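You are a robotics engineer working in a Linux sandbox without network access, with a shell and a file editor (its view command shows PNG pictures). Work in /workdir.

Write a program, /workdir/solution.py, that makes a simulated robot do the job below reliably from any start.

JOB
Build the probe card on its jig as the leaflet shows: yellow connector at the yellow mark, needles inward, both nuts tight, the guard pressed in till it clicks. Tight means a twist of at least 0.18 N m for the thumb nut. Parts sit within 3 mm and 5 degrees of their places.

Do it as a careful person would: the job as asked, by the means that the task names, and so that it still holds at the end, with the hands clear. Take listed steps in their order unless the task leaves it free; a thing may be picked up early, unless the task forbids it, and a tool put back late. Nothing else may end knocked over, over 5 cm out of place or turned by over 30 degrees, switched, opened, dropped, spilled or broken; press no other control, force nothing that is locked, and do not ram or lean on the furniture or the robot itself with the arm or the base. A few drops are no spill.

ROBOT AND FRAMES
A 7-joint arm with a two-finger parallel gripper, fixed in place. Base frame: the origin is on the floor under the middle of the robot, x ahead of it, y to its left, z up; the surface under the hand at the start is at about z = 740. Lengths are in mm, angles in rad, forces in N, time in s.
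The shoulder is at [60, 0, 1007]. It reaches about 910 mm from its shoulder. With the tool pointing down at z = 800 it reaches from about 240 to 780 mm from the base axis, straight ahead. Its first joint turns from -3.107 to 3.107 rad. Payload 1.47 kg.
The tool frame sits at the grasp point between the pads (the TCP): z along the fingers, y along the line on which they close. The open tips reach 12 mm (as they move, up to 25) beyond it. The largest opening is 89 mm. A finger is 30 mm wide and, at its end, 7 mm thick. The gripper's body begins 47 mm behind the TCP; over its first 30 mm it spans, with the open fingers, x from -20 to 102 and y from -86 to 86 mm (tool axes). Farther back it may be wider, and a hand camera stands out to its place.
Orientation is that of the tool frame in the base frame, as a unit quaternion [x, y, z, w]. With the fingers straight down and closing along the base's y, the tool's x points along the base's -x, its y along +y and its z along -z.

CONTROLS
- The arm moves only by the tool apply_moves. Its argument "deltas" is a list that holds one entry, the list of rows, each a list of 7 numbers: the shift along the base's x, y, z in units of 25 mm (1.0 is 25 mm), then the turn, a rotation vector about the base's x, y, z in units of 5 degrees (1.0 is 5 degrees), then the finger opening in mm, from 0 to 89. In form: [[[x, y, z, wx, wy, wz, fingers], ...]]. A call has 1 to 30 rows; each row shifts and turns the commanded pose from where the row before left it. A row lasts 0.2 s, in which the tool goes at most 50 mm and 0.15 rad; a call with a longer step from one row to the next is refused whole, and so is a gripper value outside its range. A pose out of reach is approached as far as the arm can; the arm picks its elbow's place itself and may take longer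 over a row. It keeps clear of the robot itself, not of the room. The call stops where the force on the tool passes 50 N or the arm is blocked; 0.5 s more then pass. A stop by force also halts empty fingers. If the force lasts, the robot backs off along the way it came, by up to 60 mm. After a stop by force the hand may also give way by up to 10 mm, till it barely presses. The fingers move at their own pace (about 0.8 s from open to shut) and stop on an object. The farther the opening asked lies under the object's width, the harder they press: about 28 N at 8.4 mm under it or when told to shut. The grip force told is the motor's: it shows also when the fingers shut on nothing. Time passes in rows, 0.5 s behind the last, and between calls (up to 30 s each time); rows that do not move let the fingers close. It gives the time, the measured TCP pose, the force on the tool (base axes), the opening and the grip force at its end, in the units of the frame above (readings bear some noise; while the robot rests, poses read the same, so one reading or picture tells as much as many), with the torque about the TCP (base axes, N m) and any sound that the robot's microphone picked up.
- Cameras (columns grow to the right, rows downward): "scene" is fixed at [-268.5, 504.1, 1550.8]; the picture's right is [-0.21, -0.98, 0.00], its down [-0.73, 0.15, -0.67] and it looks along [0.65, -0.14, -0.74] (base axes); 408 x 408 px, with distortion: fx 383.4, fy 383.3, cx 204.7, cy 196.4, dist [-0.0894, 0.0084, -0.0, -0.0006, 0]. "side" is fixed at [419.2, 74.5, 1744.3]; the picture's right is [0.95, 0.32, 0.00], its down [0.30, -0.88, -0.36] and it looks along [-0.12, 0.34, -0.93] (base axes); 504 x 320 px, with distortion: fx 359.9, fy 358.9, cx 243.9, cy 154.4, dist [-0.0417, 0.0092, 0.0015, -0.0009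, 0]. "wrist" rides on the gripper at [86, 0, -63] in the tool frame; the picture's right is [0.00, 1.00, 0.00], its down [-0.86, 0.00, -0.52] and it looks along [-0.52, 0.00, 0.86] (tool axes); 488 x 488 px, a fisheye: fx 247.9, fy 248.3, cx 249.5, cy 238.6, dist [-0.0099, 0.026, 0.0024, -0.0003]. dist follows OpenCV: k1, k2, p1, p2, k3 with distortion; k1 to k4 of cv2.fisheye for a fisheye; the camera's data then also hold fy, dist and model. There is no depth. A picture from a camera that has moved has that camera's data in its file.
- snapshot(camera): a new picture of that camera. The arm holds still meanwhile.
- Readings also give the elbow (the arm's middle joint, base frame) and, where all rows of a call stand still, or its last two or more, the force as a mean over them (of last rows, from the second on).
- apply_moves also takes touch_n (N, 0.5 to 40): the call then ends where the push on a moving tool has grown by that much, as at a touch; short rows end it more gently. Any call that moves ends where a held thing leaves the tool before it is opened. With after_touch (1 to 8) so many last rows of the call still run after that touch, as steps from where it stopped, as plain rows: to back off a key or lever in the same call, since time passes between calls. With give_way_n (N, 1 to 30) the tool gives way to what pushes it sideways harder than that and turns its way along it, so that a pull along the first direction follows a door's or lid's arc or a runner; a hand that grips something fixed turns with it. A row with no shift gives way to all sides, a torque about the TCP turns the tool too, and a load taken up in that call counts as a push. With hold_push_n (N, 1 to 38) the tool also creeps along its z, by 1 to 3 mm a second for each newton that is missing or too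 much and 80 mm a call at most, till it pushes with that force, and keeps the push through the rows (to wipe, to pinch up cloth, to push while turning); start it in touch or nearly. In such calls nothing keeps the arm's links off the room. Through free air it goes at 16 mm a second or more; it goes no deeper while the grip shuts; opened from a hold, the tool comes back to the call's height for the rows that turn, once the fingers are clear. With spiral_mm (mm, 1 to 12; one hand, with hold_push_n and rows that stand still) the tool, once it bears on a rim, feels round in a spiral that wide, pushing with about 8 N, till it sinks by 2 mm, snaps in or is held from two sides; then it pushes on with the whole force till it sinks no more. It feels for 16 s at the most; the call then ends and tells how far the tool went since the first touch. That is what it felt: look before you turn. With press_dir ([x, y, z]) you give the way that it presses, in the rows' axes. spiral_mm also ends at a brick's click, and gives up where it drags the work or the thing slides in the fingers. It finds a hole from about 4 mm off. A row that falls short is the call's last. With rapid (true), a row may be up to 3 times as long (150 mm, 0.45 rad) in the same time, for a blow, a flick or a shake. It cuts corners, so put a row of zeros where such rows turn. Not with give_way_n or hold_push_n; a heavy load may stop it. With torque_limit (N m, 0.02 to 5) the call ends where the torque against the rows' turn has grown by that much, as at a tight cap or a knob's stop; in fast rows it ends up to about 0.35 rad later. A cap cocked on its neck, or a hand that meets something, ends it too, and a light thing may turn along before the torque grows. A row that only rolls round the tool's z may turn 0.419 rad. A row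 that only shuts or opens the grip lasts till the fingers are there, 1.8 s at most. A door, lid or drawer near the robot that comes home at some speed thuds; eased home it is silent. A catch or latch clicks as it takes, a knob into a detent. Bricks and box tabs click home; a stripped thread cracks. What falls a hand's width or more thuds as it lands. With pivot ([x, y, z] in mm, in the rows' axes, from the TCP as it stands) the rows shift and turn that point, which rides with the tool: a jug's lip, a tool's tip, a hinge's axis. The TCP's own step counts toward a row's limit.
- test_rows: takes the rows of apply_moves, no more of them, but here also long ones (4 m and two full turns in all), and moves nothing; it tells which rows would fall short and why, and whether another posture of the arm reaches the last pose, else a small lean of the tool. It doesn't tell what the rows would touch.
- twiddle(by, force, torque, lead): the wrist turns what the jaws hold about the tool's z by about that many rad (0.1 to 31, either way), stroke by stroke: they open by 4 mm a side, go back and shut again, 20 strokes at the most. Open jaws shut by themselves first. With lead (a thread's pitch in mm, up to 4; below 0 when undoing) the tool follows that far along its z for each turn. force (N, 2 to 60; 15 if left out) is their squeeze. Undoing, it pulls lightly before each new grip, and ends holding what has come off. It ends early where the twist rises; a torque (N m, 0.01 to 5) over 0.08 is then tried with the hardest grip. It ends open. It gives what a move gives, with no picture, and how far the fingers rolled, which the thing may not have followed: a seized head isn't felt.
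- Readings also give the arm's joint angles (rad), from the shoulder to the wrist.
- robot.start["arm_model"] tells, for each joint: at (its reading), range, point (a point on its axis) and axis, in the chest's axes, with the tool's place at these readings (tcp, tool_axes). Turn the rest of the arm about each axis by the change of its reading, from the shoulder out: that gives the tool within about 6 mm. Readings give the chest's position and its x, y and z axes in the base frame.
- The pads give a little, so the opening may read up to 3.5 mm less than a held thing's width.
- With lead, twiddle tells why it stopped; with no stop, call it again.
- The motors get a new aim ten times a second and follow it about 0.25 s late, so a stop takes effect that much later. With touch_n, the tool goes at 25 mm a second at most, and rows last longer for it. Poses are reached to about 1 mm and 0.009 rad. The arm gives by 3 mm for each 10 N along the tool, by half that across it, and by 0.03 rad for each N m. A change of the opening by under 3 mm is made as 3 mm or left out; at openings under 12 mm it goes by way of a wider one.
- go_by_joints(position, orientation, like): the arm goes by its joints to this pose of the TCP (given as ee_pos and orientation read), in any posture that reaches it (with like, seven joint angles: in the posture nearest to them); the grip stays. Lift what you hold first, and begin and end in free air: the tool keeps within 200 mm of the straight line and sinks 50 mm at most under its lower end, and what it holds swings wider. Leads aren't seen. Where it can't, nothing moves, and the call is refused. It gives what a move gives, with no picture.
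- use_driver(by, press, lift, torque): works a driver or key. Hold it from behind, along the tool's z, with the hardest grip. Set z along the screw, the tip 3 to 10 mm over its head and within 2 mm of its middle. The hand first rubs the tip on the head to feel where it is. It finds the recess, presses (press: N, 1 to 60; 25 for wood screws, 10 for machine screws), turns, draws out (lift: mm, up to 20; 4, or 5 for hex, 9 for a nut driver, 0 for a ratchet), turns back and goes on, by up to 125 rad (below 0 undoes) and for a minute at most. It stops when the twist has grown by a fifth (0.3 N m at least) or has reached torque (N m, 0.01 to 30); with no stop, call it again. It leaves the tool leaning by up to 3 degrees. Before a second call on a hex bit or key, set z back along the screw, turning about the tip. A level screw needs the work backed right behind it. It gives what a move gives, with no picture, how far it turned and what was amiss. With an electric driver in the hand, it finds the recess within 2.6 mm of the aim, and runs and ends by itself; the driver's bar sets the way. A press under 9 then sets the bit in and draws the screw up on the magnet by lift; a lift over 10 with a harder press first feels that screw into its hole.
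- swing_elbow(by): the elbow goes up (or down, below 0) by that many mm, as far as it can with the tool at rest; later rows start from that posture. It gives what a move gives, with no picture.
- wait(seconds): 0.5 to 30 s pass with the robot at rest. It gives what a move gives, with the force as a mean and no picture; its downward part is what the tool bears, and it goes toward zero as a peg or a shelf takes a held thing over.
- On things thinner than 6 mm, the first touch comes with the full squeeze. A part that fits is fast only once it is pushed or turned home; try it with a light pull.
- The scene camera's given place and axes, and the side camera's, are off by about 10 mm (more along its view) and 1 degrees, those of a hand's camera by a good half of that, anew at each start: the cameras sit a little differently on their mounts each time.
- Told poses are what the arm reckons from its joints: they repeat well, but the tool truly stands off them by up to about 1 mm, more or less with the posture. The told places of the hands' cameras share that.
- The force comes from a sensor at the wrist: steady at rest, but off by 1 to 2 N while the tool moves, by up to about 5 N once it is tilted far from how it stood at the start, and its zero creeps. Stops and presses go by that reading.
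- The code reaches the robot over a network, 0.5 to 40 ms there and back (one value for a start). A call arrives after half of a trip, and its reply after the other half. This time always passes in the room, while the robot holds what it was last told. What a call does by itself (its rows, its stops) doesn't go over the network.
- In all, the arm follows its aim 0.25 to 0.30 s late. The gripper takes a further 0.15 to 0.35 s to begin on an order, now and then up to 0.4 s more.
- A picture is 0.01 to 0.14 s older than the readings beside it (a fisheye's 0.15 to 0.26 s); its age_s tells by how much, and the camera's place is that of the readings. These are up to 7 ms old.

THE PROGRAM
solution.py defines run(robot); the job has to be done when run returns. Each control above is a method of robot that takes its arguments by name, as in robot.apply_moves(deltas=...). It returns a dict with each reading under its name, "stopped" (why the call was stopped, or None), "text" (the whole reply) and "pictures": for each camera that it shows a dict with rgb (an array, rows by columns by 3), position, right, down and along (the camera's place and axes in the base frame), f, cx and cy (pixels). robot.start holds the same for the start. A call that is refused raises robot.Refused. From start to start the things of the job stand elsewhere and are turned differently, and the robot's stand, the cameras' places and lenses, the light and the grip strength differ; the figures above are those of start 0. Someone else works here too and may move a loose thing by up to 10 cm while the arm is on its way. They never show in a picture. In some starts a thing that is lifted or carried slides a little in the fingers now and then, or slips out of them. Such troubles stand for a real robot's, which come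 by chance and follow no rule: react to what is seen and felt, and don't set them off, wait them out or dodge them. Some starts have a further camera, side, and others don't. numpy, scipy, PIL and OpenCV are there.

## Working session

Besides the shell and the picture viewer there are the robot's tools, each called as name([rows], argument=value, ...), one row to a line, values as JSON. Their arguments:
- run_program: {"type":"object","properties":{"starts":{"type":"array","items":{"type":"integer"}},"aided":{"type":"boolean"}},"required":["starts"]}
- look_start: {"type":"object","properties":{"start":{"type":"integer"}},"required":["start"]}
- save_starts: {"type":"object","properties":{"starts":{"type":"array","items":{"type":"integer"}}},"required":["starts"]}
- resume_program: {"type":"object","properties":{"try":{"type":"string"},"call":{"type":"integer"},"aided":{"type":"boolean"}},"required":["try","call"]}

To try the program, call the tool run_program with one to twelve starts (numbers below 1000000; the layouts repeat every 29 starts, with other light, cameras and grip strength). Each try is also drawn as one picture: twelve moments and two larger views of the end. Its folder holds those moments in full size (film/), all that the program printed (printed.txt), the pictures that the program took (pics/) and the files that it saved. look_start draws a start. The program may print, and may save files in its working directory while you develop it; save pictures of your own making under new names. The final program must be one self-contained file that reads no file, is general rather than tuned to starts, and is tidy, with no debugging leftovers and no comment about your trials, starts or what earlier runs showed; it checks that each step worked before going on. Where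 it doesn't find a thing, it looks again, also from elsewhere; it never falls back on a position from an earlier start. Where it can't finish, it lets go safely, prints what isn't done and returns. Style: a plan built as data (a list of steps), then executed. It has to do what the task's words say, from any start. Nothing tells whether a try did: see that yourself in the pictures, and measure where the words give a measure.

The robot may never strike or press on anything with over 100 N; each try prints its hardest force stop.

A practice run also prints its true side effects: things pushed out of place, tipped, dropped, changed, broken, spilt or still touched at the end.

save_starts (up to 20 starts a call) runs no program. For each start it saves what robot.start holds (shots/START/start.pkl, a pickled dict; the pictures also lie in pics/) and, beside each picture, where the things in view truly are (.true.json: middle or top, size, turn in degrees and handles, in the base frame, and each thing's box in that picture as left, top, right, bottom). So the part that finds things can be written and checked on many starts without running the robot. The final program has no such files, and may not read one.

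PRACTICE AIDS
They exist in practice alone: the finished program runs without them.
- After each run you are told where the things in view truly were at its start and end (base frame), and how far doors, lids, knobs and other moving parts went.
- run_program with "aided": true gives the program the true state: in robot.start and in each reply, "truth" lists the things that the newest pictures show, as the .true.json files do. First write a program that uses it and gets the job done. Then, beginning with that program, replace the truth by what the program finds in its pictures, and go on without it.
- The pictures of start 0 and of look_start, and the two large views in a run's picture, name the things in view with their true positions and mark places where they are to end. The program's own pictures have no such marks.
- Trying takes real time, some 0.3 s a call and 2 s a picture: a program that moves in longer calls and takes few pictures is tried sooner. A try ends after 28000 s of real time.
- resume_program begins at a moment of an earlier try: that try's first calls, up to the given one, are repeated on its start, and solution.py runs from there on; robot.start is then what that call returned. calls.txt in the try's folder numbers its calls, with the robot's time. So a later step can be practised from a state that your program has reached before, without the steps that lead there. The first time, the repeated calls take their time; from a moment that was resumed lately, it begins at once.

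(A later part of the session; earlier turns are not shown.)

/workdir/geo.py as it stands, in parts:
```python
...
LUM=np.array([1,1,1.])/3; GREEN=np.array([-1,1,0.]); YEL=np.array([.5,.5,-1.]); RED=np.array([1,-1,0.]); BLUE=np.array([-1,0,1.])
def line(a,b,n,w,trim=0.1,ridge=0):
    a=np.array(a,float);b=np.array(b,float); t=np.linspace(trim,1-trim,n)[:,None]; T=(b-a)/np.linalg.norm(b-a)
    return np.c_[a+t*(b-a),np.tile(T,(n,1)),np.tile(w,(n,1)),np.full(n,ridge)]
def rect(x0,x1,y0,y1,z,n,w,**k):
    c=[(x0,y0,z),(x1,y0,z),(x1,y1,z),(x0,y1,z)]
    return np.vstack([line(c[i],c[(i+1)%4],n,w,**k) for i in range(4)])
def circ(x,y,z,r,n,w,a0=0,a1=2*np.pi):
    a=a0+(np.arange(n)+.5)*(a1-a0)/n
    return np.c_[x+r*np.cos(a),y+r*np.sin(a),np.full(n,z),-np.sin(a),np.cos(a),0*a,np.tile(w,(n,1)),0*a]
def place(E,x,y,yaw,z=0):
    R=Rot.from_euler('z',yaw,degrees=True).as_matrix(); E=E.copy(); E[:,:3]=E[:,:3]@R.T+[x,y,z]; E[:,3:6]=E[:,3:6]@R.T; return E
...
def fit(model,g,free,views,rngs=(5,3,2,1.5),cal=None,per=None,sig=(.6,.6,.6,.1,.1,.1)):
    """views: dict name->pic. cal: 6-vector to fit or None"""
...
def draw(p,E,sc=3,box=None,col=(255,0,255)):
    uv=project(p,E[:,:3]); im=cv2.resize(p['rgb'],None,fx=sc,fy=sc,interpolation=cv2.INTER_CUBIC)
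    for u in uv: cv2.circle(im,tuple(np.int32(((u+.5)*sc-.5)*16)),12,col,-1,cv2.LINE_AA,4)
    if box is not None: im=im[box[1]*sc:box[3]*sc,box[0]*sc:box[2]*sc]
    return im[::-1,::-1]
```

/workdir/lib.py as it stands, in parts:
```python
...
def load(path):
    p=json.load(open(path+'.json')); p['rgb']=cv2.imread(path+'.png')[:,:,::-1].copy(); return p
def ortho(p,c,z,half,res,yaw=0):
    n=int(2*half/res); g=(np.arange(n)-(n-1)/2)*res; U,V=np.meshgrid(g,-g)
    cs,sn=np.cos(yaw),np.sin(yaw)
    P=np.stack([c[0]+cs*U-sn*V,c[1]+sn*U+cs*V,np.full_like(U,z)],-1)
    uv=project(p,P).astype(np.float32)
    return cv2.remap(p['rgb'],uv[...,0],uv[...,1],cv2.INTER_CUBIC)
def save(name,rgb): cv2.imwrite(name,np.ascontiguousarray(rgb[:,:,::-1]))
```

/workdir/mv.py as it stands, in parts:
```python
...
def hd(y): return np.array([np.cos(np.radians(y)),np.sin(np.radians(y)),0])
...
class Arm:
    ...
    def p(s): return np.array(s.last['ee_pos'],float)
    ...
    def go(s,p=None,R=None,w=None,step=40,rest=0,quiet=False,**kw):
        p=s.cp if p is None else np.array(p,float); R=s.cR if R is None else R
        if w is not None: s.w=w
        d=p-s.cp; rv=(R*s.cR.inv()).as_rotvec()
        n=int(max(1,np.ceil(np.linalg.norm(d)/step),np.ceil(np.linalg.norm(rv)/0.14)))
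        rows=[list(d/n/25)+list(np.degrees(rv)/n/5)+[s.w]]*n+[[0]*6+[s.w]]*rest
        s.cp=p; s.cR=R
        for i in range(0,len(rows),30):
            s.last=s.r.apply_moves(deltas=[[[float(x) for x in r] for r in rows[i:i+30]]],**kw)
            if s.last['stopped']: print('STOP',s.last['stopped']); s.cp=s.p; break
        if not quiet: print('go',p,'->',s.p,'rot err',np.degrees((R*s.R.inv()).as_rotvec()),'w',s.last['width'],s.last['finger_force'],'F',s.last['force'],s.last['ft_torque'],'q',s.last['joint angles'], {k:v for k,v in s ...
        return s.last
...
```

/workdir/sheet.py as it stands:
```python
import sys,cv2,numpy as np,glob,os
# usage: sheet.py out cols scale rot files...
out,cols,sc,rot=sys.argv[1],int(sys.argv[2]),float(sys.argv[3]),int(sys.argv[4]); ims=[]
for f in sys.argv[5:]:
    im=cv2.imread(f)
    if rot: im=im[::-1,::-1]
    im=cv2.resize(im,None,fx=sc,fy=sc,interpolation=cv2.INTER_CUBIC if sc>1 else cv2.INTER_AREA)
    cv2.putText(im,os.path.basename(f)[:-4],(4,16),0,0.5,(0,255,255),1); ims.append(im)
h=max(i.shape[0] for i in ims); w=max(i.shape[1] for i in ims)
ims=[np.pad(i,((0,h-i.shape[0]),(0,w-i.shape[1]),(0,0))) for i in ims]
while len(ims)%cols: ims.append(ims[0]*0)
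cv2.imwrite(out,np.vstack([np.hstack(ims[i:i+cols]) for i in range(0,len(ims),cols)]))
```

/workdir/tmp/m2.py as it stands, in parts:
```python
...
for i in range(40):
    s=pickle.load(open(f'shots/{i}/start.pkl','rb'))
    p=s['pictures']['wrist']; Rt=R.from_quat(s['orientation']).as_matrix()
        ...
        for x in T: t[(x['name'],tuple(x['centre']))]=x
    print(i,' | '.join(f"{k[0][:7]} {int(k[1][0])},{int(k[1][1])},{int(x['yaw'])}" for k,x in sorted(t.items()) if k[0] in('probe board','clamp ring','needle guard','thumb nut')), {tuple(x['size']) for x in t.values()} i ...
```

```bash
cd /workdir; head -75 runs/007_start0/printed.txt | sed 's/ q \[[^]]*\]//; s/"joints allow.*//' | cut -c1-220; P=runs/007_start0/pics; ls $P/*wrist.png | xargs -n1 basename | tr '\n' ' '; python3 sheet.py tmp/a.png 2 1.6 1 $(ls $P/*wrist.png | tail -2)
```

```text
go [400.5 459.7 900. ] -> [400.6 459.1 901.2] rot err [0.09 0.21 0.13] w 88.8 0.0 F [0.0, 0.1, 0.1] [-0.01, 0.01, 0.0] {
go [432.32 491.52 800.  ] -> [432.8 490.5 800.5] rot err [0.04 0.11 0.13] w 88.8 0.1 F [0.3, -0.2, 0.0] [0.03, 0.04, 0.01] {
go [432.32 491.52 790.  ] -> [432.9 491.8 789.8] rot err [0.04 0.11 0.13] w 88.8 0.1 F [0.0, 0.0, 0.0] [0.01, -0.01, 0.0] {'mean force': [0.05, -0.01, 0.08], 
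STOP stopped in row 14: the force on the tool changed by as much as was asked; the commanded pose now lies on the row's line, as far along as the tool got
go [432.32 491.52 755.  ] -> [433.  491.5 768.2] rot err [0.04 0.11 0.13] w 88.8 0.1 F [-0.2, 0.0, 0.6] [-0.03, 0.02, 0.0] {
time: 10.3
ee_pos: [433.0, 491.5, 768.2]
orientation: [0.384, 0.924, 0.0, 0.001]
force: [-0.2, 0.0, 0.6]
ft_torque: [-0.03, 0.02, 0.0]
width: 88.8
finger_force: 0.1
joint angles: [1.117, 0.756, -0.244, 1.567, 0.222, 0.846, -1.566]
elbow: [176.0, 208.0, 1185.1]
joints allow a turn about the tool's z of: [5.061, -2.094]
chest position: [0.1, -0.0, 1007.0]
chest axes: [[1.0, 0.0, 0.0], [0.0, 1.0, 0.0], [0.0, 0.0, 1.0]]
stopped in row 14: the force on the tool changed by as much as was asked; the commanded pose now lies on the row's line, as far along as the tool got
go [433.  491.5 768.2] -> [433.1 491.5 768.3] rot err [-0.06  0.15  0.13] w 88.8 0.1 F [-0.1, 0.1, 0.2] [-0.04, 0.01, 0.0] {'mean force': [-0.14, 0.05, 0.28], 
go [432.32 491.52 790.  ] -> [431.3 491.2 789.7] rot err [-0.06  0.15  0.13] w 88.8 0.0 F [0.0, 0.0, -0.2] [-0.01, -0.01, 0.0] {
go [432.32 491.52 790.  ] -> [431.6 491.7 790.2] rot err [-0.06  0.15  0.13] w 69.9 0.0 F [0.1, 0.0, -0.1] [0.01, 0.01, 0.0] {'mean force': [0.04, -0.05, -0.1], 
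STOP stopped in row 10: the force on the tool changed by as much as was asked; the commanded pose now lies on the row's line, as far along as the tool got
go [432.32 491.52 755.  ] -> [432.1 491.4 774.8] rot err [0.04 0.11 0.03] w 69.9 0.4 F [0.1, -0.3, 0.7] [-0.02, 0.06, 0.01] {
go [432.1 491.4 774.8] -> [432.2 491.5 774.9] rot err [0.04 0.11 0.13] w 69.9 0.2 F [0.2, 0.0, 0.2] [-0.02, 0.03, 0.0] {'mean force': [0.16, -0.08, 0.32], 
go [432.32 491.52 790.  ] -> [432.  491.9 789.7] rot err [0.04 0.11 0.13] w 69.9 0.1 F [0.1, -0.1, -0.1] [0.01, 0.01, 0.0] {
go [432.32 491.52 790.  ] -> [432.  492.  789.8] rot err [0.04 0.11 0.13] w 50.0 0.0 F [0.2, -0.1, 0.1] [0.01, 0.03, 0.0] {'mean force': [0.11, -0.06, -0.02], 
STOP stopped in row 9: the force on the tool changed by as much as was asked; the commanded pose now lies on the row's line, as far along as the tool got
go [432.32 491.52 755.  ] -> [432.4 492.1 776.8] rot err [0.04 0.11 0.03] w 50.0 1.0 F [0.1, -0.3, 0.5] [0.0, 0.04, 0.01] {
go [432.4 492.1 776.8] -> [432.6 492.1 776.8] rot err [0.04 0.11 0.13] w 50.0 0.1 F [0.1, -0.1, 0.1] [0.01, 0.01, 0.0] {'mean force': [0.05, -0.11, 0.25], 
go [432.32 491.52 790.  ] -> [432.  491.5 789.6] rot err [0.04 0.11 0.03] w 50.0 0.0 F [0.1, 0.0, -0.3] [0.0, 0.02, 0.0] {
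go [432.32 491.52 790.  ] -> [432.  491.5 789.7] rot err [0.04 0.11 0.03] w 34.8 0.1 F [0.1, 0.0, -0.1] [-0.01, 0.02, 0.0] {'mean force': [0.09, 0.05, -0.07], 
STOP stopped in row 8: the force on the tool changed by as much as was asked; the commanded pose now lies on the row's line, as far along as the tool got
go [432.32 491.52 755.  ] -> [431.7 491.6 778.6] rot err [0.04 0.11 0.03] w 34.8 0.4 F [0.0, -0.3, 0.4] [-0.01, 0.04, 0.01] {
go [431.7 491.6 778.6] -> [431.7 491.7 778.6] rot err [0.04 0.11 0.03] w 34.8 0.0 F [0.0, -0.1, 0.0] [-0.01, 0.01, 0.0] {'mean force': [0.03, -0.19, 0.21], 
go [432.32 491.52 790.  ] -> [432.5 490.9 790.1] rot err [0.04 0.11 0.03] w 34.8 0.0 F [0.2, -0.2, 0.1] [0.02, 0.03, 0.0] {
go [432.32 491.52 790.  ] -> [432.4 491.  790.1] rot err [0.04 0.11 0.03] w 24.8 0.1 F [0.3, 0.0, -0.1] [0.0, 0.04, 0.0] {'mean force': [0.28, -0.06, 0.02], 
STOP stopped in row 8: the force on the tool changed by as much as was asked; the commanded pose now lies on the row's line, as far along as the tool got
go [432.32 491.52 755.  ] -> [432.6 491.3 779.1] rot err [0.04 0.11 0.03] w 24.8 0.1 F [0.3, -0.1, 0.4] [-0.03, 0.08, 0.01] {
go [432.6 491.3 779.1] -> [432.6 491.4 779.2] rot err [0.04 0.11 0.03] w 24.8 0.0 F [0.3, 0.0, -0.1] [-0.02, 0.04, 0.0] {'mean force': [0.33, 0.02, 0.14], 
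go [432.32 491.52 790.  ] -> [432.4 491.  789.6] rot err [-0.02  0.26  0.03] w 24.8 0.0 F [0.2, 0.0, -0.2] [0.0, 0.03, 0.0] {
go [432.32 491.52 790.  ] -> [432.4 491.  789.6] rot err [-0.02  0.26  0.03] w 14.9 0.0 F [0.1, 0.0, -0.1] [-0.01, 0.01, 0.0] {'mean force': [0.12, 0.03, -0.12], 
STOP stopped in row 8: the force on the tool changed by as much as was asked; the commanded pose now lies on the row's line, as far along as the tool got
go [432.32 491.52 755.  ] -> [432.9 491.  779.1] rot err [-0.02  0.26  0.03] w 14.9 0.0 F [0.2, 0.4, 0.5] [-0.03, 0.02, 0.0] {
go [432.9 491.  779.1] -> [432.9 490.9 779.1] rot err [-0.02  0.26  0.03] w 14.9 0.0 F [0.2, 0.0, 0.2] [-0.01, 0.02, 0.0] {'mean force': [0.17, 0.15, 0.27], 
go [432.32 491.52 790.  ] -> [431.5 491.8 790.1] rot err [-0.02  0.26  0.03] w 14.9 0.0 F [0.2, 0.0, -0.2] [-0.02, 0.02, 0.01] {
go [432.32 491.52 790.  ] -> [431.6 491.8 790.1] rot err [-0.02  0.26  0.03] w 0.0 23.2 F [0.2, 0.0, -0.1] [0.0, 0.03, 0.0] {'mean force': [0.2, 0.06, -0.1], 
STOP stopped in row 8: the force on the tool changed by as much as was asked; the commanded pose now lies on the row's line, as far along as the tool got
go [432.32 491.52 755.  ] -> [431.9 491.5 778.3] rot err [-0.02  0.26  0.03] w 0.0 22.6 F [0.2, 0.0, 0.4] [-0.01, 0.04, 0.01] {
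go [431.9 491.5 778.3] -> [431.9 491.5 778.3] rot err [-0.02  0.26  0.03] w 0.0 22.8 F [0.2, 0.0, 0.4] [-0.02, 0.03, 0.0] {'mean force': [0.25, 0.02, 0.41], 
go [432.32 491.52 790.  ] -> [432.6 491.7 789. ] rot err [-0.02  0.26  0.03] w 0.0 22.1 F [0.2, 0.0, -0.2] [-0.02, 0.01, 0.0] {
go [432.32 491.52 860.  ] -> [432.4 492.2 860.4] rot err [-0.12  0.3   0.03] w 0.0 23.0 F [0.2, 0.2, 0.2] [-0.04, 0.02, -0.01] {
go [560. 450. 860.] -> [559.5 451.2 860. ] rot err [-0.02  0.26  0.03] w 0.0 22.7 F [0.5, 0.2, -0.1] [-0.04, 0.07, 0.01] {
go [560. 450. 775.] -> [560.1 450.6 775.3] rot err [-0.02  0.26  0.03] w 0.0 22.8 F [0.2, 0.1, 0.0] [-0.02, 0.03, 0.0] {'mean force': [0.17, 0.1, -0.19], 
STOP stopped in row 13: the force on the tool changed by as much as was asked; the commanded pose now lies on the row's line, as far along as the tool got
go [560. 450. 750.] -> [559.6 450.1 764.2] rot err [-0.17  0.19  0.03] w 0.0 22.7 F [0.5, 0.3, 0.5] [-0.03, 0.05, 0.0] {
go [560. 450. 860.] -> [559.9 449.8 858.7] rot err [-0.11  0.04  0.13] w 88.3 0.1 F [0.0, 0.0, -0.2] [-0.02, 0.0, -0.01] {
go [603. 313. 850.] -> [602.9 312.5 850.3] rot err [-0.15  0.18 -0.02] w 88.3 0.1 F [0.1, -0.1, 0.0] [0.0, 0.02, -0.01] {
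go [419. 240. 850.] -> [419.1 240.  851. ] rot err [-0.16  0.01  0.14] w 88.3 0.1 F [0.1, 0.0, -0.2] [-0.01, 0.02, 0.0] {
go [326. 275. 850.] -> [326.7 274.8 851.5] rot err [-0.16  0.01 -0.02] w 88.3 0.1 F [0.1, 0.0, -0.3] [-0.01, 0.01, 0.0] {
go [290. 359. 850.] -> [289.9 357.9 852.3] rot err [-0.18 -0.15  0.14] w 88.3 0.0 F [0.2, 0.0, -0.2] [-0.02, 0.03, 0.0] {
go [211.22 345.11 850.  ] -> [210.6 344.4 851.7] rot err [-0.09  0.02  0.12] w 88.3 0.0 F [0.4, -0.6, 0.3] [0.06, 0.07, 0.05] {
go [211.22 345.11 790.  ] -> [210.8 344.3 791.9] rot err [-0.39 -0.24  0.25] w 88.3 0.0 F [0.4, -0.5, 0.4] [0.03, 0.09, 0.05] {'mean force': [0.38, -0.45, 0.2], 
go [211.22 345.11 850.  ] -> [210.6 344.4 851.3] rot err [-0.12  0.02  0.23] w 88.3 0.1 F [0.4, -0.2, 0.1] [0.02, 0.05, 0.03] {
go [247.22 261.11 850.  ] -> [246.3 260.4 851.6] rot err [-0.12  0.02  0.23] w 88.3 0.1 F [0.3, -0.4, 0.3] [0.04, 0.08, 0.05] {
go [247.22 261.11 790.  ] -> [246.2 260.3 791.2] rot err [-0.06 -0.32  0.35] w 88.3 0.2 F [0.2, -0.4, 0.3] [0.04, 0.06, 0.05] {'mean force': [0.23, -0.41, 0.14], 
go [247.22 261.11 850.  ] -> [245.8 259.8 850.9] rot err [-0.17 -0.02  0.46] w 88.3 0.0 F [0.4, -0.8, 0.0] [0.07, 0.08, 0.06] {
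000_wrist.png 048_wrist.png 050_wrist.png 053_wrist.png 057_wrist.png 059_wrist.png 062_wrist.png 066_wrist.png 068_wrist.png 071_wrist.png 075_wrist.png 077_wrist.png 080_wrist.png 085_wrist.png 089_wrist.png 
```

View /workdir/tmp/a.png

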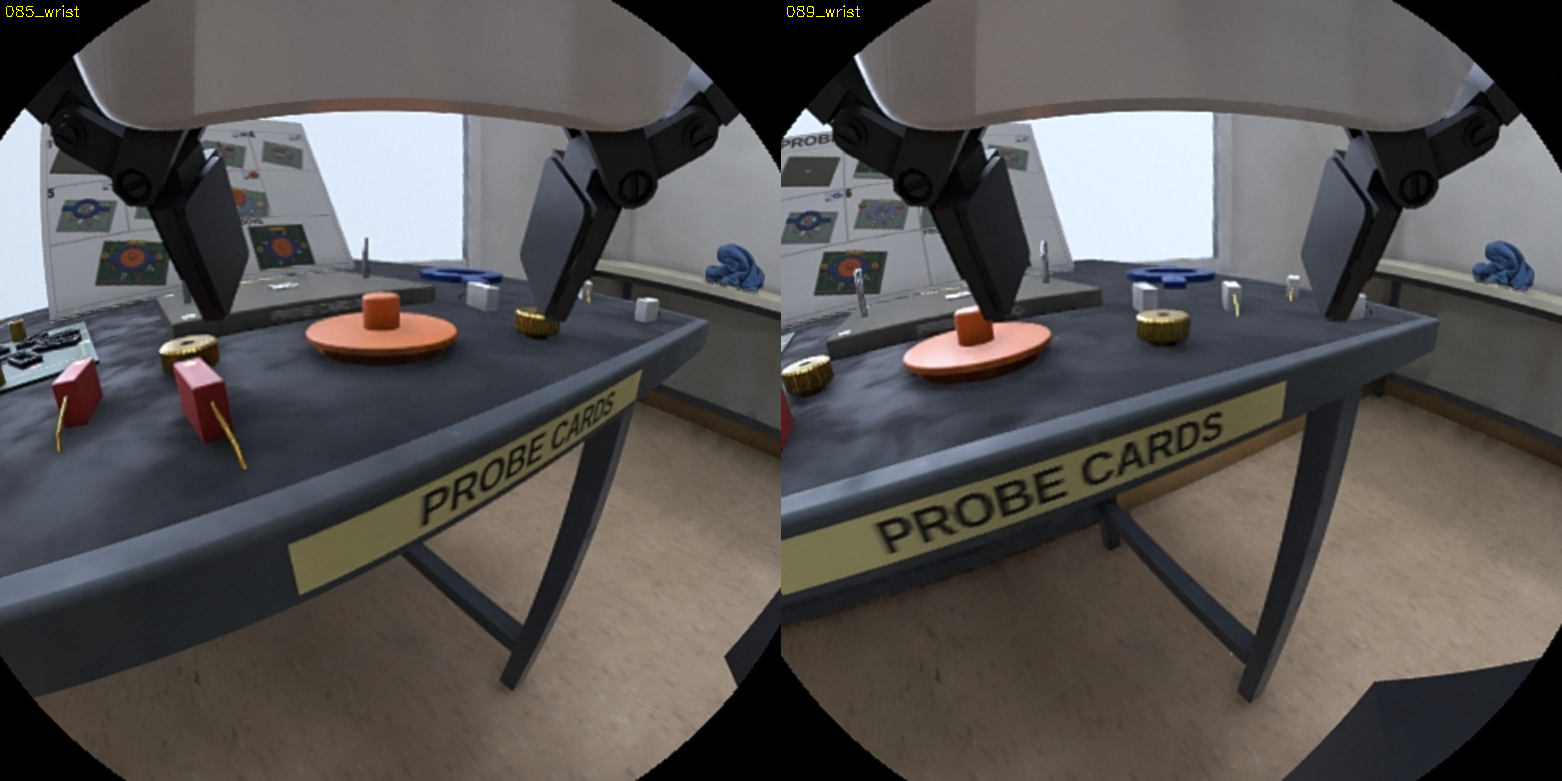

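```bash
cd /workdir; cat > g3.py <<'E'
from g1 import *
g0,cal,C=pickle.load(open('tmp/g2.pkl','rb'))
V7={f[-13:-10]:adj(load(f[:-4]),cal) for f in sorted(glob.glob('runs/007_start0/pics/*wrist.png'))[1:]}
Z6=np.zeros(6)
def ring(g):
    z=g['z']; E=[circ(0,0,z,g['ri'],40,-BLUE),circ(0,0,z,g['ro'],20,BLUE,.3,np.pi-.3),circ(0,0,z,g['ro'],20,BLUE,np.pi+.3,2*np.pi-.3)]
    for k in(0,180):
        z=g['za']
        E.append(place(np.vstack([circ(g['hx'],0,z,g['hr'],12,-BLUE),line((54,-g['aw'],z),(g['al'],-g['aw'],z),8,BLUE),line((g['al'],-g['aw'],z),(g['al'],g['aw'],z),6,BLUE),line((g['al'],g['aw'],z),(54,g['aw'],z),8,BLUE)]),0,0,k))
    return place(np.vstack(E),g['x'],g['y'],g['a'])
g=dict(z=748,za=748,ri=32,ro=52,hx=80,hr=3.7,aw=11,al=91,x=603,y=313,a=11)
W={k:V7[k] for k in('048','050','053')}
g,_,C=fit(ring,g,list(g),W,rngs=(5,3,2))
ims=[draw(C[k],ring(g),2,(60,20,440,400)) for k in W]
def guard(g): return place(np.vstack([circ(0,0,g['z'],g['r'],60,RED),circ(0,0,g['kz'],g['kr'],20,LUM)]),g['x'],g['y'],0)
g=dict(z=750,r=37,kz=766,kr=7.5,x=290,y=359); W={k:V7[k] for k in('075','077','080','085')}
g,_,C=fit(guard,g,list(g),W,rngs=(5,3,2)); ims+=[draw(C[k],guard(g),4,(150,120,340,310)) for k in list(W)[1:]]
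save('tmp/a.png',np.vstack([np.hstack(ims[:3]),np.hstack(ims[3:])]))
def nut(g): return place(np.vstack([circ(0,0,g['z'],g['r'],30,YEL),circ(0,0,g['z'],g['hr'],12,-LUM)]),g['x'],g['y'],0)
g=dict(z=755,r=12.5,hr=3,x=326,y=275); W={k:V7[k] for k in('066','068','071')}
g,_,C=fit(nut,g,list(g),W,rngs=(5,3,2)); ims=[draw(C[k],nut(g),5,(190,150,310,270)) for k in W]
def probe(g): return place(np.vstack([rect(-g['l'],g['l'],-g['w'],g['w'],g['z'],8,LUM),circ(g['dx'],0,g['z'],g['dr'],10,YEL)]),g['x'],g['y'],g['a'])
g=dict(z=758,l=15,w=5,dx=9,dr=2.5,x=430.4,y=241.6,a=8); W={k:V7[k] for k in('057','059','062')}
g,_,C=fit(probe,g,list(g),W,rngs=(4,3,2)); ims+=[draw(C[k],probe(g),5,(190,150,310,270)) for k in W]
save('tmp/b.png',np.vstack([np.hstack(ims[:3]),np.hstack(ims[3:])]))
E
python3 g3.py
```

```text
rng 5 n 438 med 0.366
rng 3 n 446 med 0.363
rng 2 n 445 med 0.307
{'z': 749.49, 'za': 748.94, 'ri': 31.79, 'ro': 51.55, 'hx': 79.48, 'hr': 3.54, 'aw': 11.05, 'al': 90.15, 'x': 601.21, 'y': 314.27, 'a': 11.25}
cal [0. 0. 0. 0. 0. 0.]
rng 5 n 320 med 0.446
rng 3 n 322 med 0.426
rng 2 n 322 med 0.29
{'z': 750.15, 'r': 37.09, 'kz': 765.9, 'kr': 8.58, 'x': 287.87, 'y': 358.63}
cal [0. 0. 0. 0. 0. 0.]
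rng 5 n 137 med 0.264
rng 3 n 137 med 0.254
rng 2 n 137 med 0.228
{'z': 754.69, 'r': 13.0, 'hr': 2.95, 'x': 324.32, 'y': 274.37}
cal [0. 0. 0. 0. 0. 0.]
rng 4 n 133 med 0.176
rng 3 n 139 med 0.143
rng 2 n 138 med 0.117
{'z': 758.46, 'l': 14.91, 'w': 4.95, 'dx': 8.84, 'dr': 1.77, 'x': 428.98, 'y': 242.01, 'a': 7.84}
cal [0. 0. 0. 0. 0. 0.]
```

View /workdir/tmp/a.png

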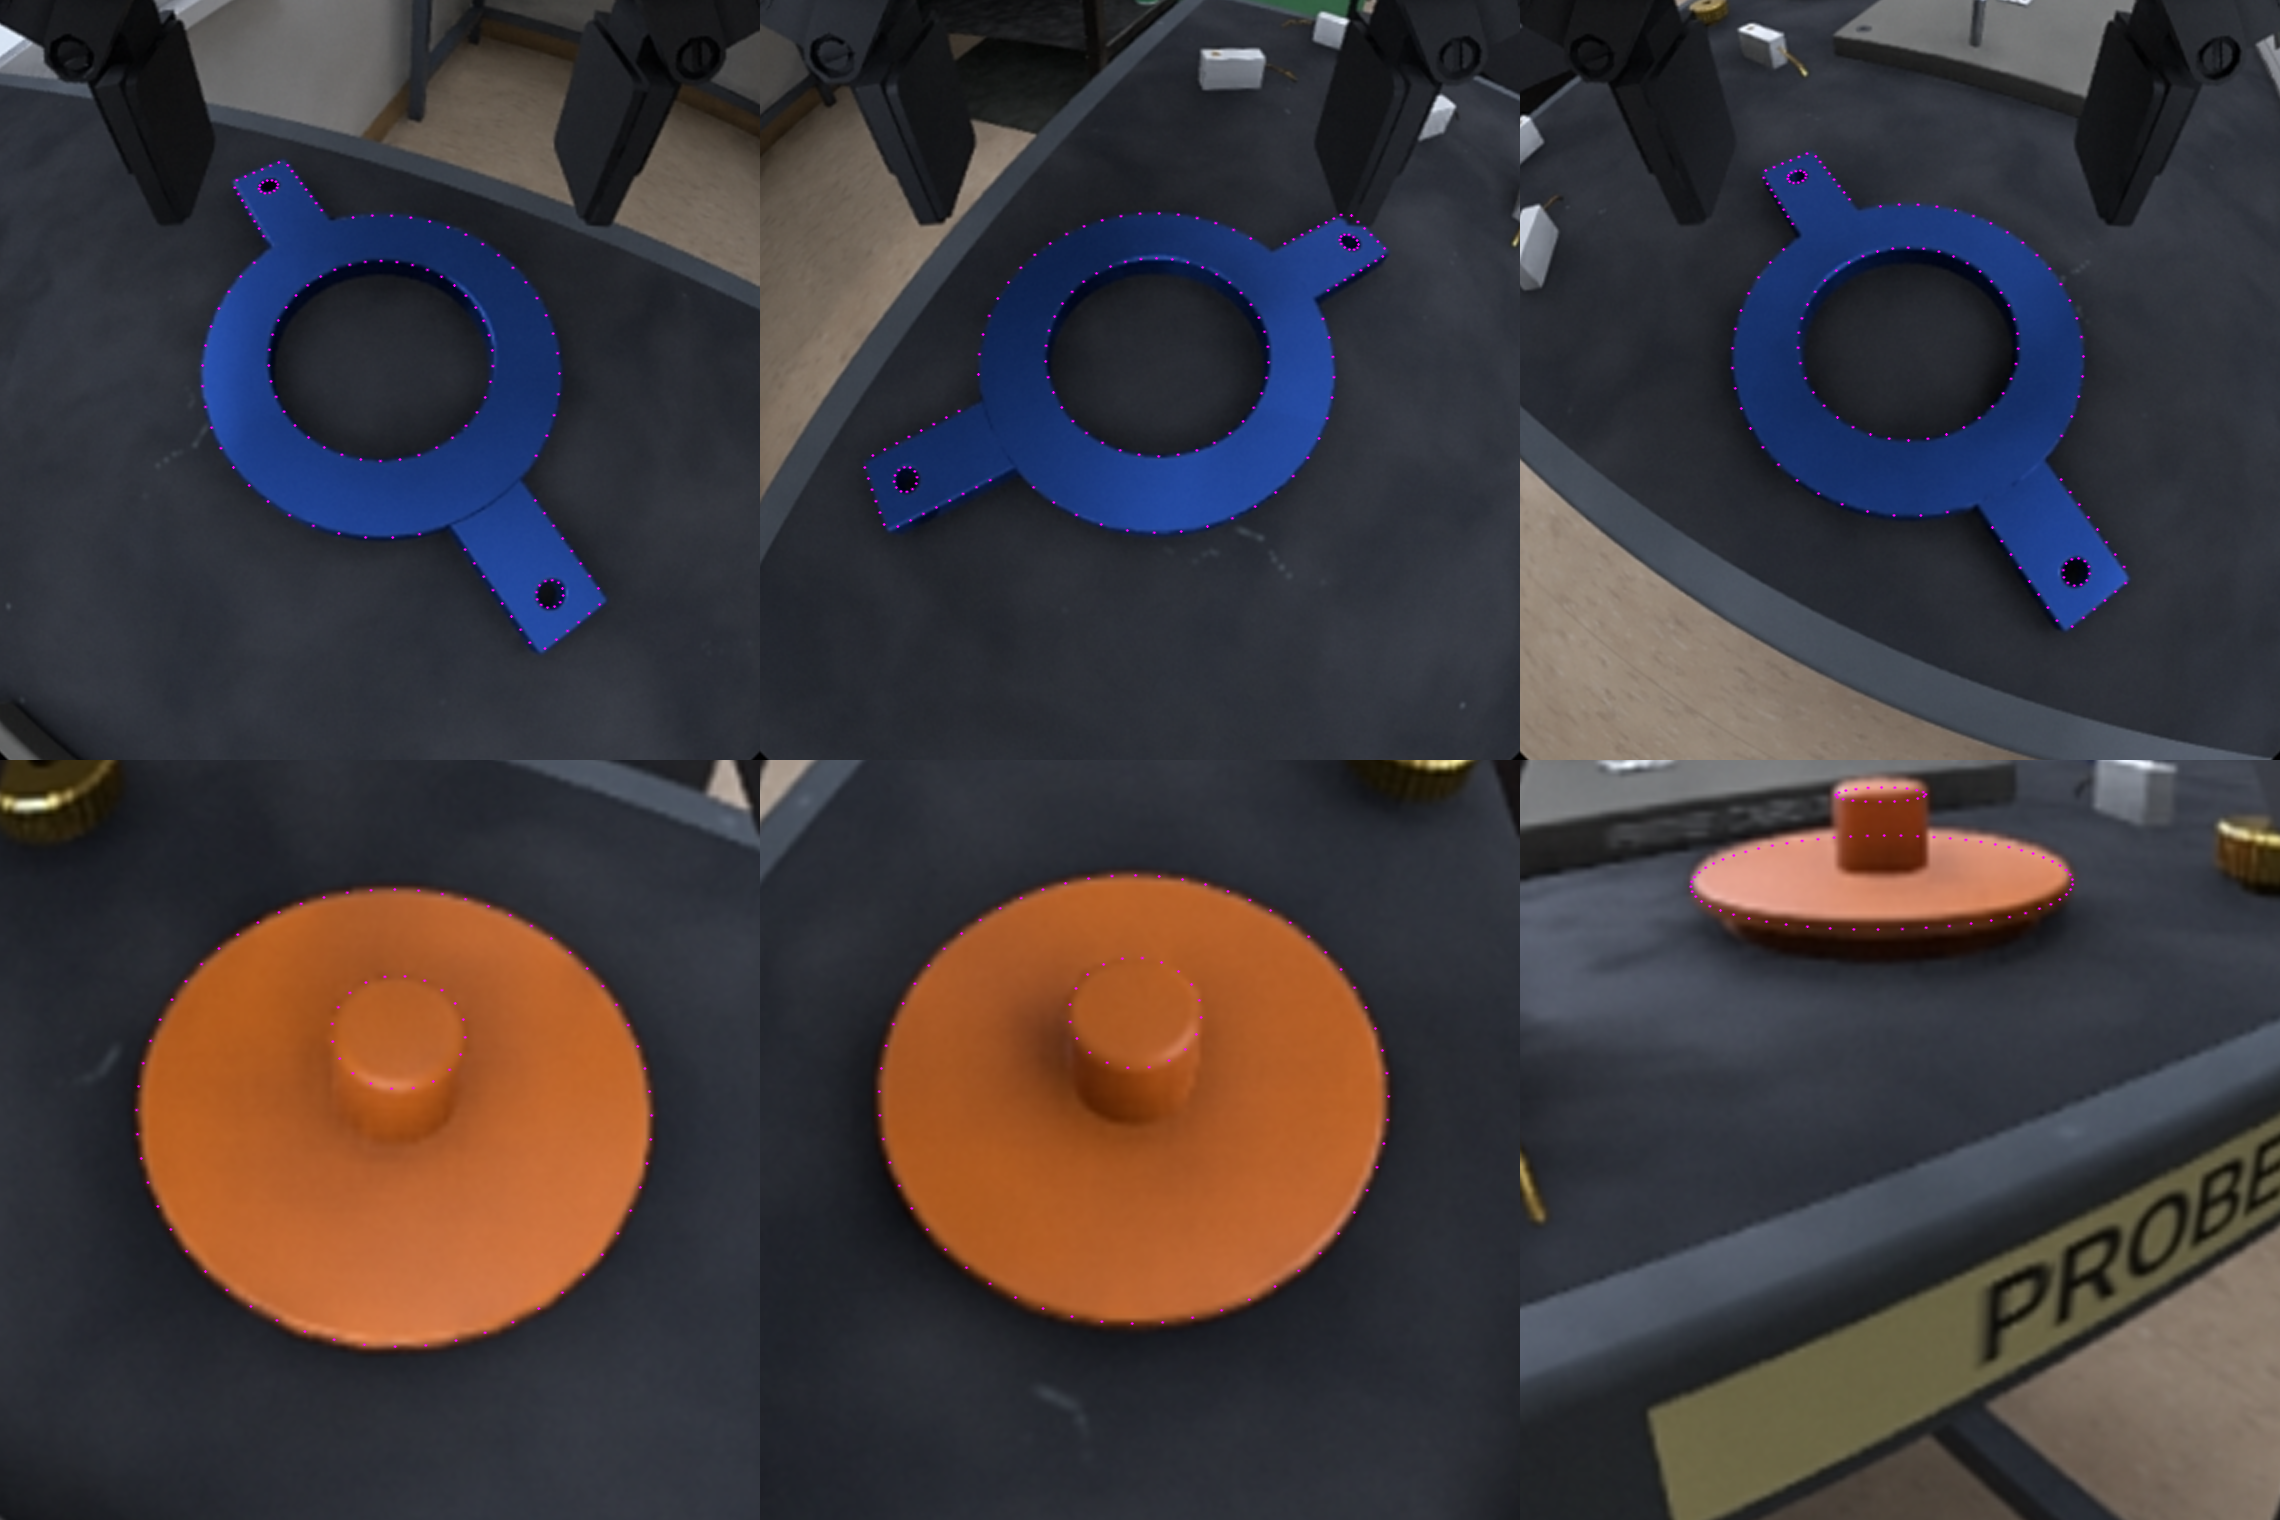

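View /workdir/tmp/b.png

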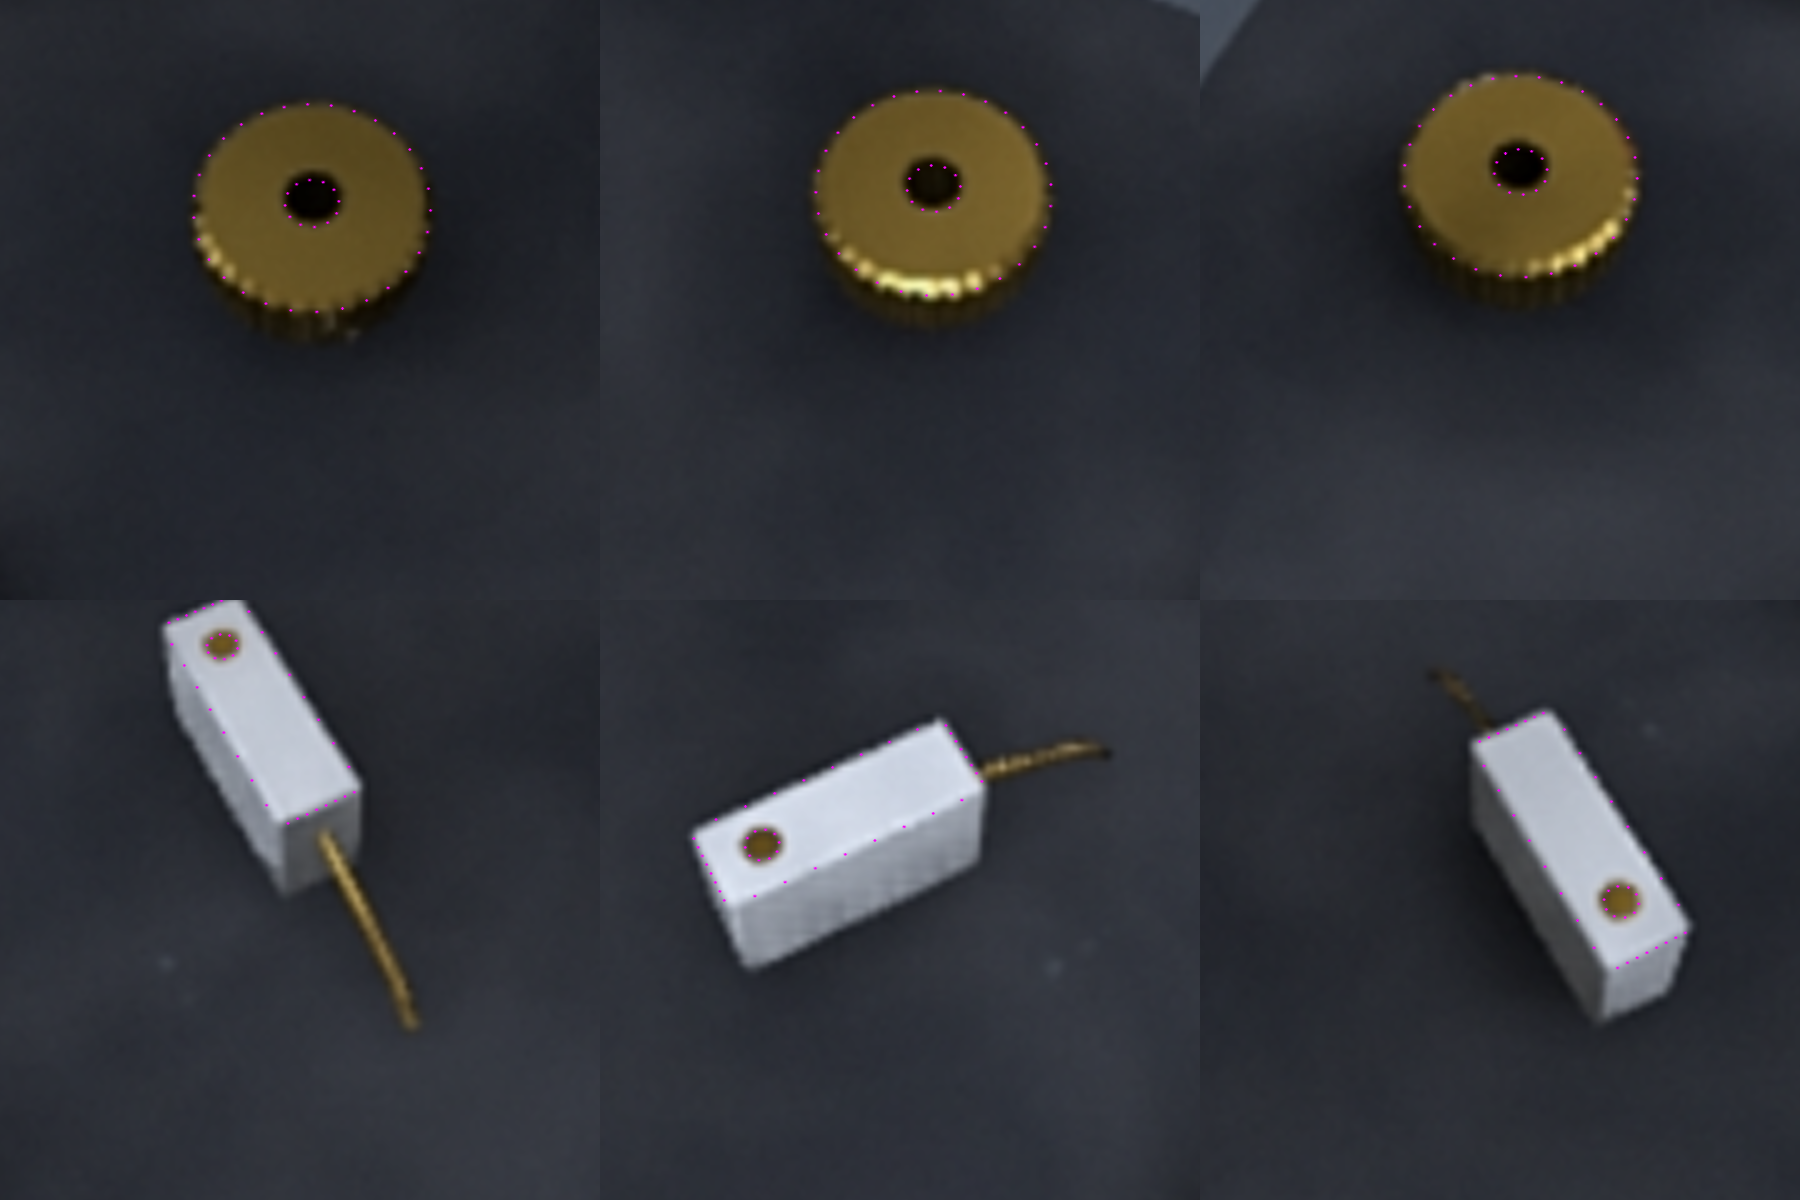

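```bash
cd /workdir; cat > truth.py <<'E'
import json,numpy as np
def things(i):
    t={}
    for c in ('scene','wrist','side'):
        try: T=json.load(open(f'shots/{i}/pics/000_{c}.true.json'))['things']
        except Exception: continue
        for x in T: t[(x['name'],tuple(x['centre']))]=x
    return list(t.values())
E
python3 - <<'E'
from lib import *
from truth import *
S=np.array([60,0]); d=lambda p:int(np.linalg.norm(np.array(p[:2])-S)); hd=lambda a:np.array([np.cos(np.radians(a)),np.sin(np.radians(a))])
ims=[]
for i in range(29):
    T=things(i); o=f'{i:2d} n={len(T)} '
    b=[x for x in T if x['name']=='probe board'][0]; c=np.array(b['centre'][:2])-7*hd(b['yaw']+90); az=np.degrees(np.arctan2(*(c-S)[::-1]))
    o+=f"board {d(c)} conn {d(c+72*hd(b['yaw']+90))} bush {min(d(c+80*hd(b['yaw'])),d(c-80*hd(b['yaw'])))} relyaw {(b['yaw']-az)%360:.0f} "
    r=[x for x in T if x['name']=='clamp ring'][0]; o+=f"ring {d(r['centre'])} "
    for n in('probe','nut','guard'):
        D=[d(x['centre']) for x in T if x['name'].endswith(n)]; o+=f'{n} {min(D)}-{max(D)} '
    print(o)
    s=pickle.load(open(f'shots/{i}/start.pkl','rb'))['pictures']
    im=ortho(s['scene'],(480,450),745,450,3.0).copy(); cv2.circle(im,(int(150+(60-480)/3),int(150+450/3)),int(720/3),(255,255,0)); cv2.putText(im,str(i),(4,290),0,.7,(255,255,0),2); ims.append(im)
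ims.append(ims[0]*0)
save('tmp/a.png',np.vstack([np.hstack(ims[i:i+6]) for i in range(0,30,6)]))
E
```

```text
 0 n=13 board 653 conn 681 bush 579 relyaw 341 ring 626 probe 397-549 nut 382-471 guard 426-426 
 1 n=14 board 686 conn 712 bush 610 relyaw 342 ring 680 probe 440-592 nut 396-410 guard 466-466 
 2 n=13 board 684 conn 700 bush 605 relyaw 350 ring 685 probe 458-600 nut 477-688 guard 482-482 
 3 n=13 board 666 conn 695 bush 592 relyaw 339 ring 718 probe 452-588 nut 429-568 guard 446-446 
 4 n=13 board 658 conn 722 bush 623 relyaw 241 ring 661 probe 390-637 nut 368-453 guard 442-442 
 5 n=13 board 665 conn 730 bush 633 relyaw 243 ring 679 probe 394-538 nut 454-515 guard 392-392 
 6 n=13 board 725 conn 737 bush 646 relyaw 353 ring 646 probe 405-573 nut 348-546 guard 446-446 
 7 n=13 board 635 conn 590 bush 577 relyaw 139 ring 674 probe 371-590 nut 431-522 guard 407-407 
 8 n=13 board 708 conn 740 bush 636 relyaw 336 ring 741 probe 468-611 nut 547-574 guard 475-475 
 9 n=13 board 741 conn 800 bush 697 relyaw 234 ring 647 probe 430-582 nut 550-606 guard 519-519 
10 n=13 board 774 conn 803 bush 700 relyaw 339 ring 666 probe 442-630 nut 540-666 guard 458-458 
11 n=13 board 622 conn 606 bush 546 relyaw 164 ring 633 probe 442-523 nut 360-464 guard 358-358 
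12 n=15 board 701 conn 741 bush 634 relyaw 328 ring 679 probe 393-582 nut 390-695 guard 439-439 
13 n=13 board 735 conn 672 bush 702 relyaw 117 ring 604 probe 446-580 nut 444-453 guard 523-523 
14 n=14 board 748 conn 740 bush 669 relyaw 9 ring 715 probe 509-611 nut 489-562 guard 482-482 
15 n=13 board 714 conn 740 bush 639 relyaw 341 ring 739 probe 481-630 nut 533-564 guard 510-510 
16 n=14 board 779 conn 710 bush 763 relyaw 76 ring 703 probe 491-708 nut 446-599 guard 513-513 
17 n=14 board 762 conn 738 bush 689 relyaw 158 ring 685 probe 423-637 nut 502-573 guard 492-492 
18 n=13 board 625 conn 622 bush 545 relyaw 6 ring 665 probe 365-569 nut 355-443 guard 437-437 
19 n=13 board 613 conn 684 bush 604 relyaw 259 ring 701 probe 440-608 nut 425-524 guard 482-482 
20 n=13 board 627 conn 676 bush 568 relyaw 320 ring 643 probe 367-544 nut 458-462 guard 384-384 
21 n=13 board 626 conn 665 bush 558 relyaw 330 ring 651 probe 378-514 nut 392-432 guard 317-317 
22 n=16 board 718 conn 649 bush 704 relyaw 76 ring 802 probe 521-678 nut 494-553 guard 511-511 
23 n=13 board 767 conn 806 bush 699 relyaw 210 ring 649 probe 482-635 nut 490-501 guard 516-516 
24 n=13 board 736 conn 666 bush 721 relyaw 76 ring 716 probe 475-631 nut 491-562 guard 540-540 
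25 n=13 board 693 conn 726 bush 621 relyaw 335 ring 645 probe 360-591 nut 425-539 guard 401-401 
26 n=14 board 612 conn 600 bush 534 relyaw 167 ring 652 probe 415-565 nut 370-375 guard 439-439 
27 n=15 board 808 conn 769 bush 744 relyaw 145 ring 672 probe 392-631 nut 448-457 guard 459-459 
28 n=13 board 706 conn 761 bush 655 relyaw 312 ring 524 probe 249-638 nut 451-452 guard 376-376 
```

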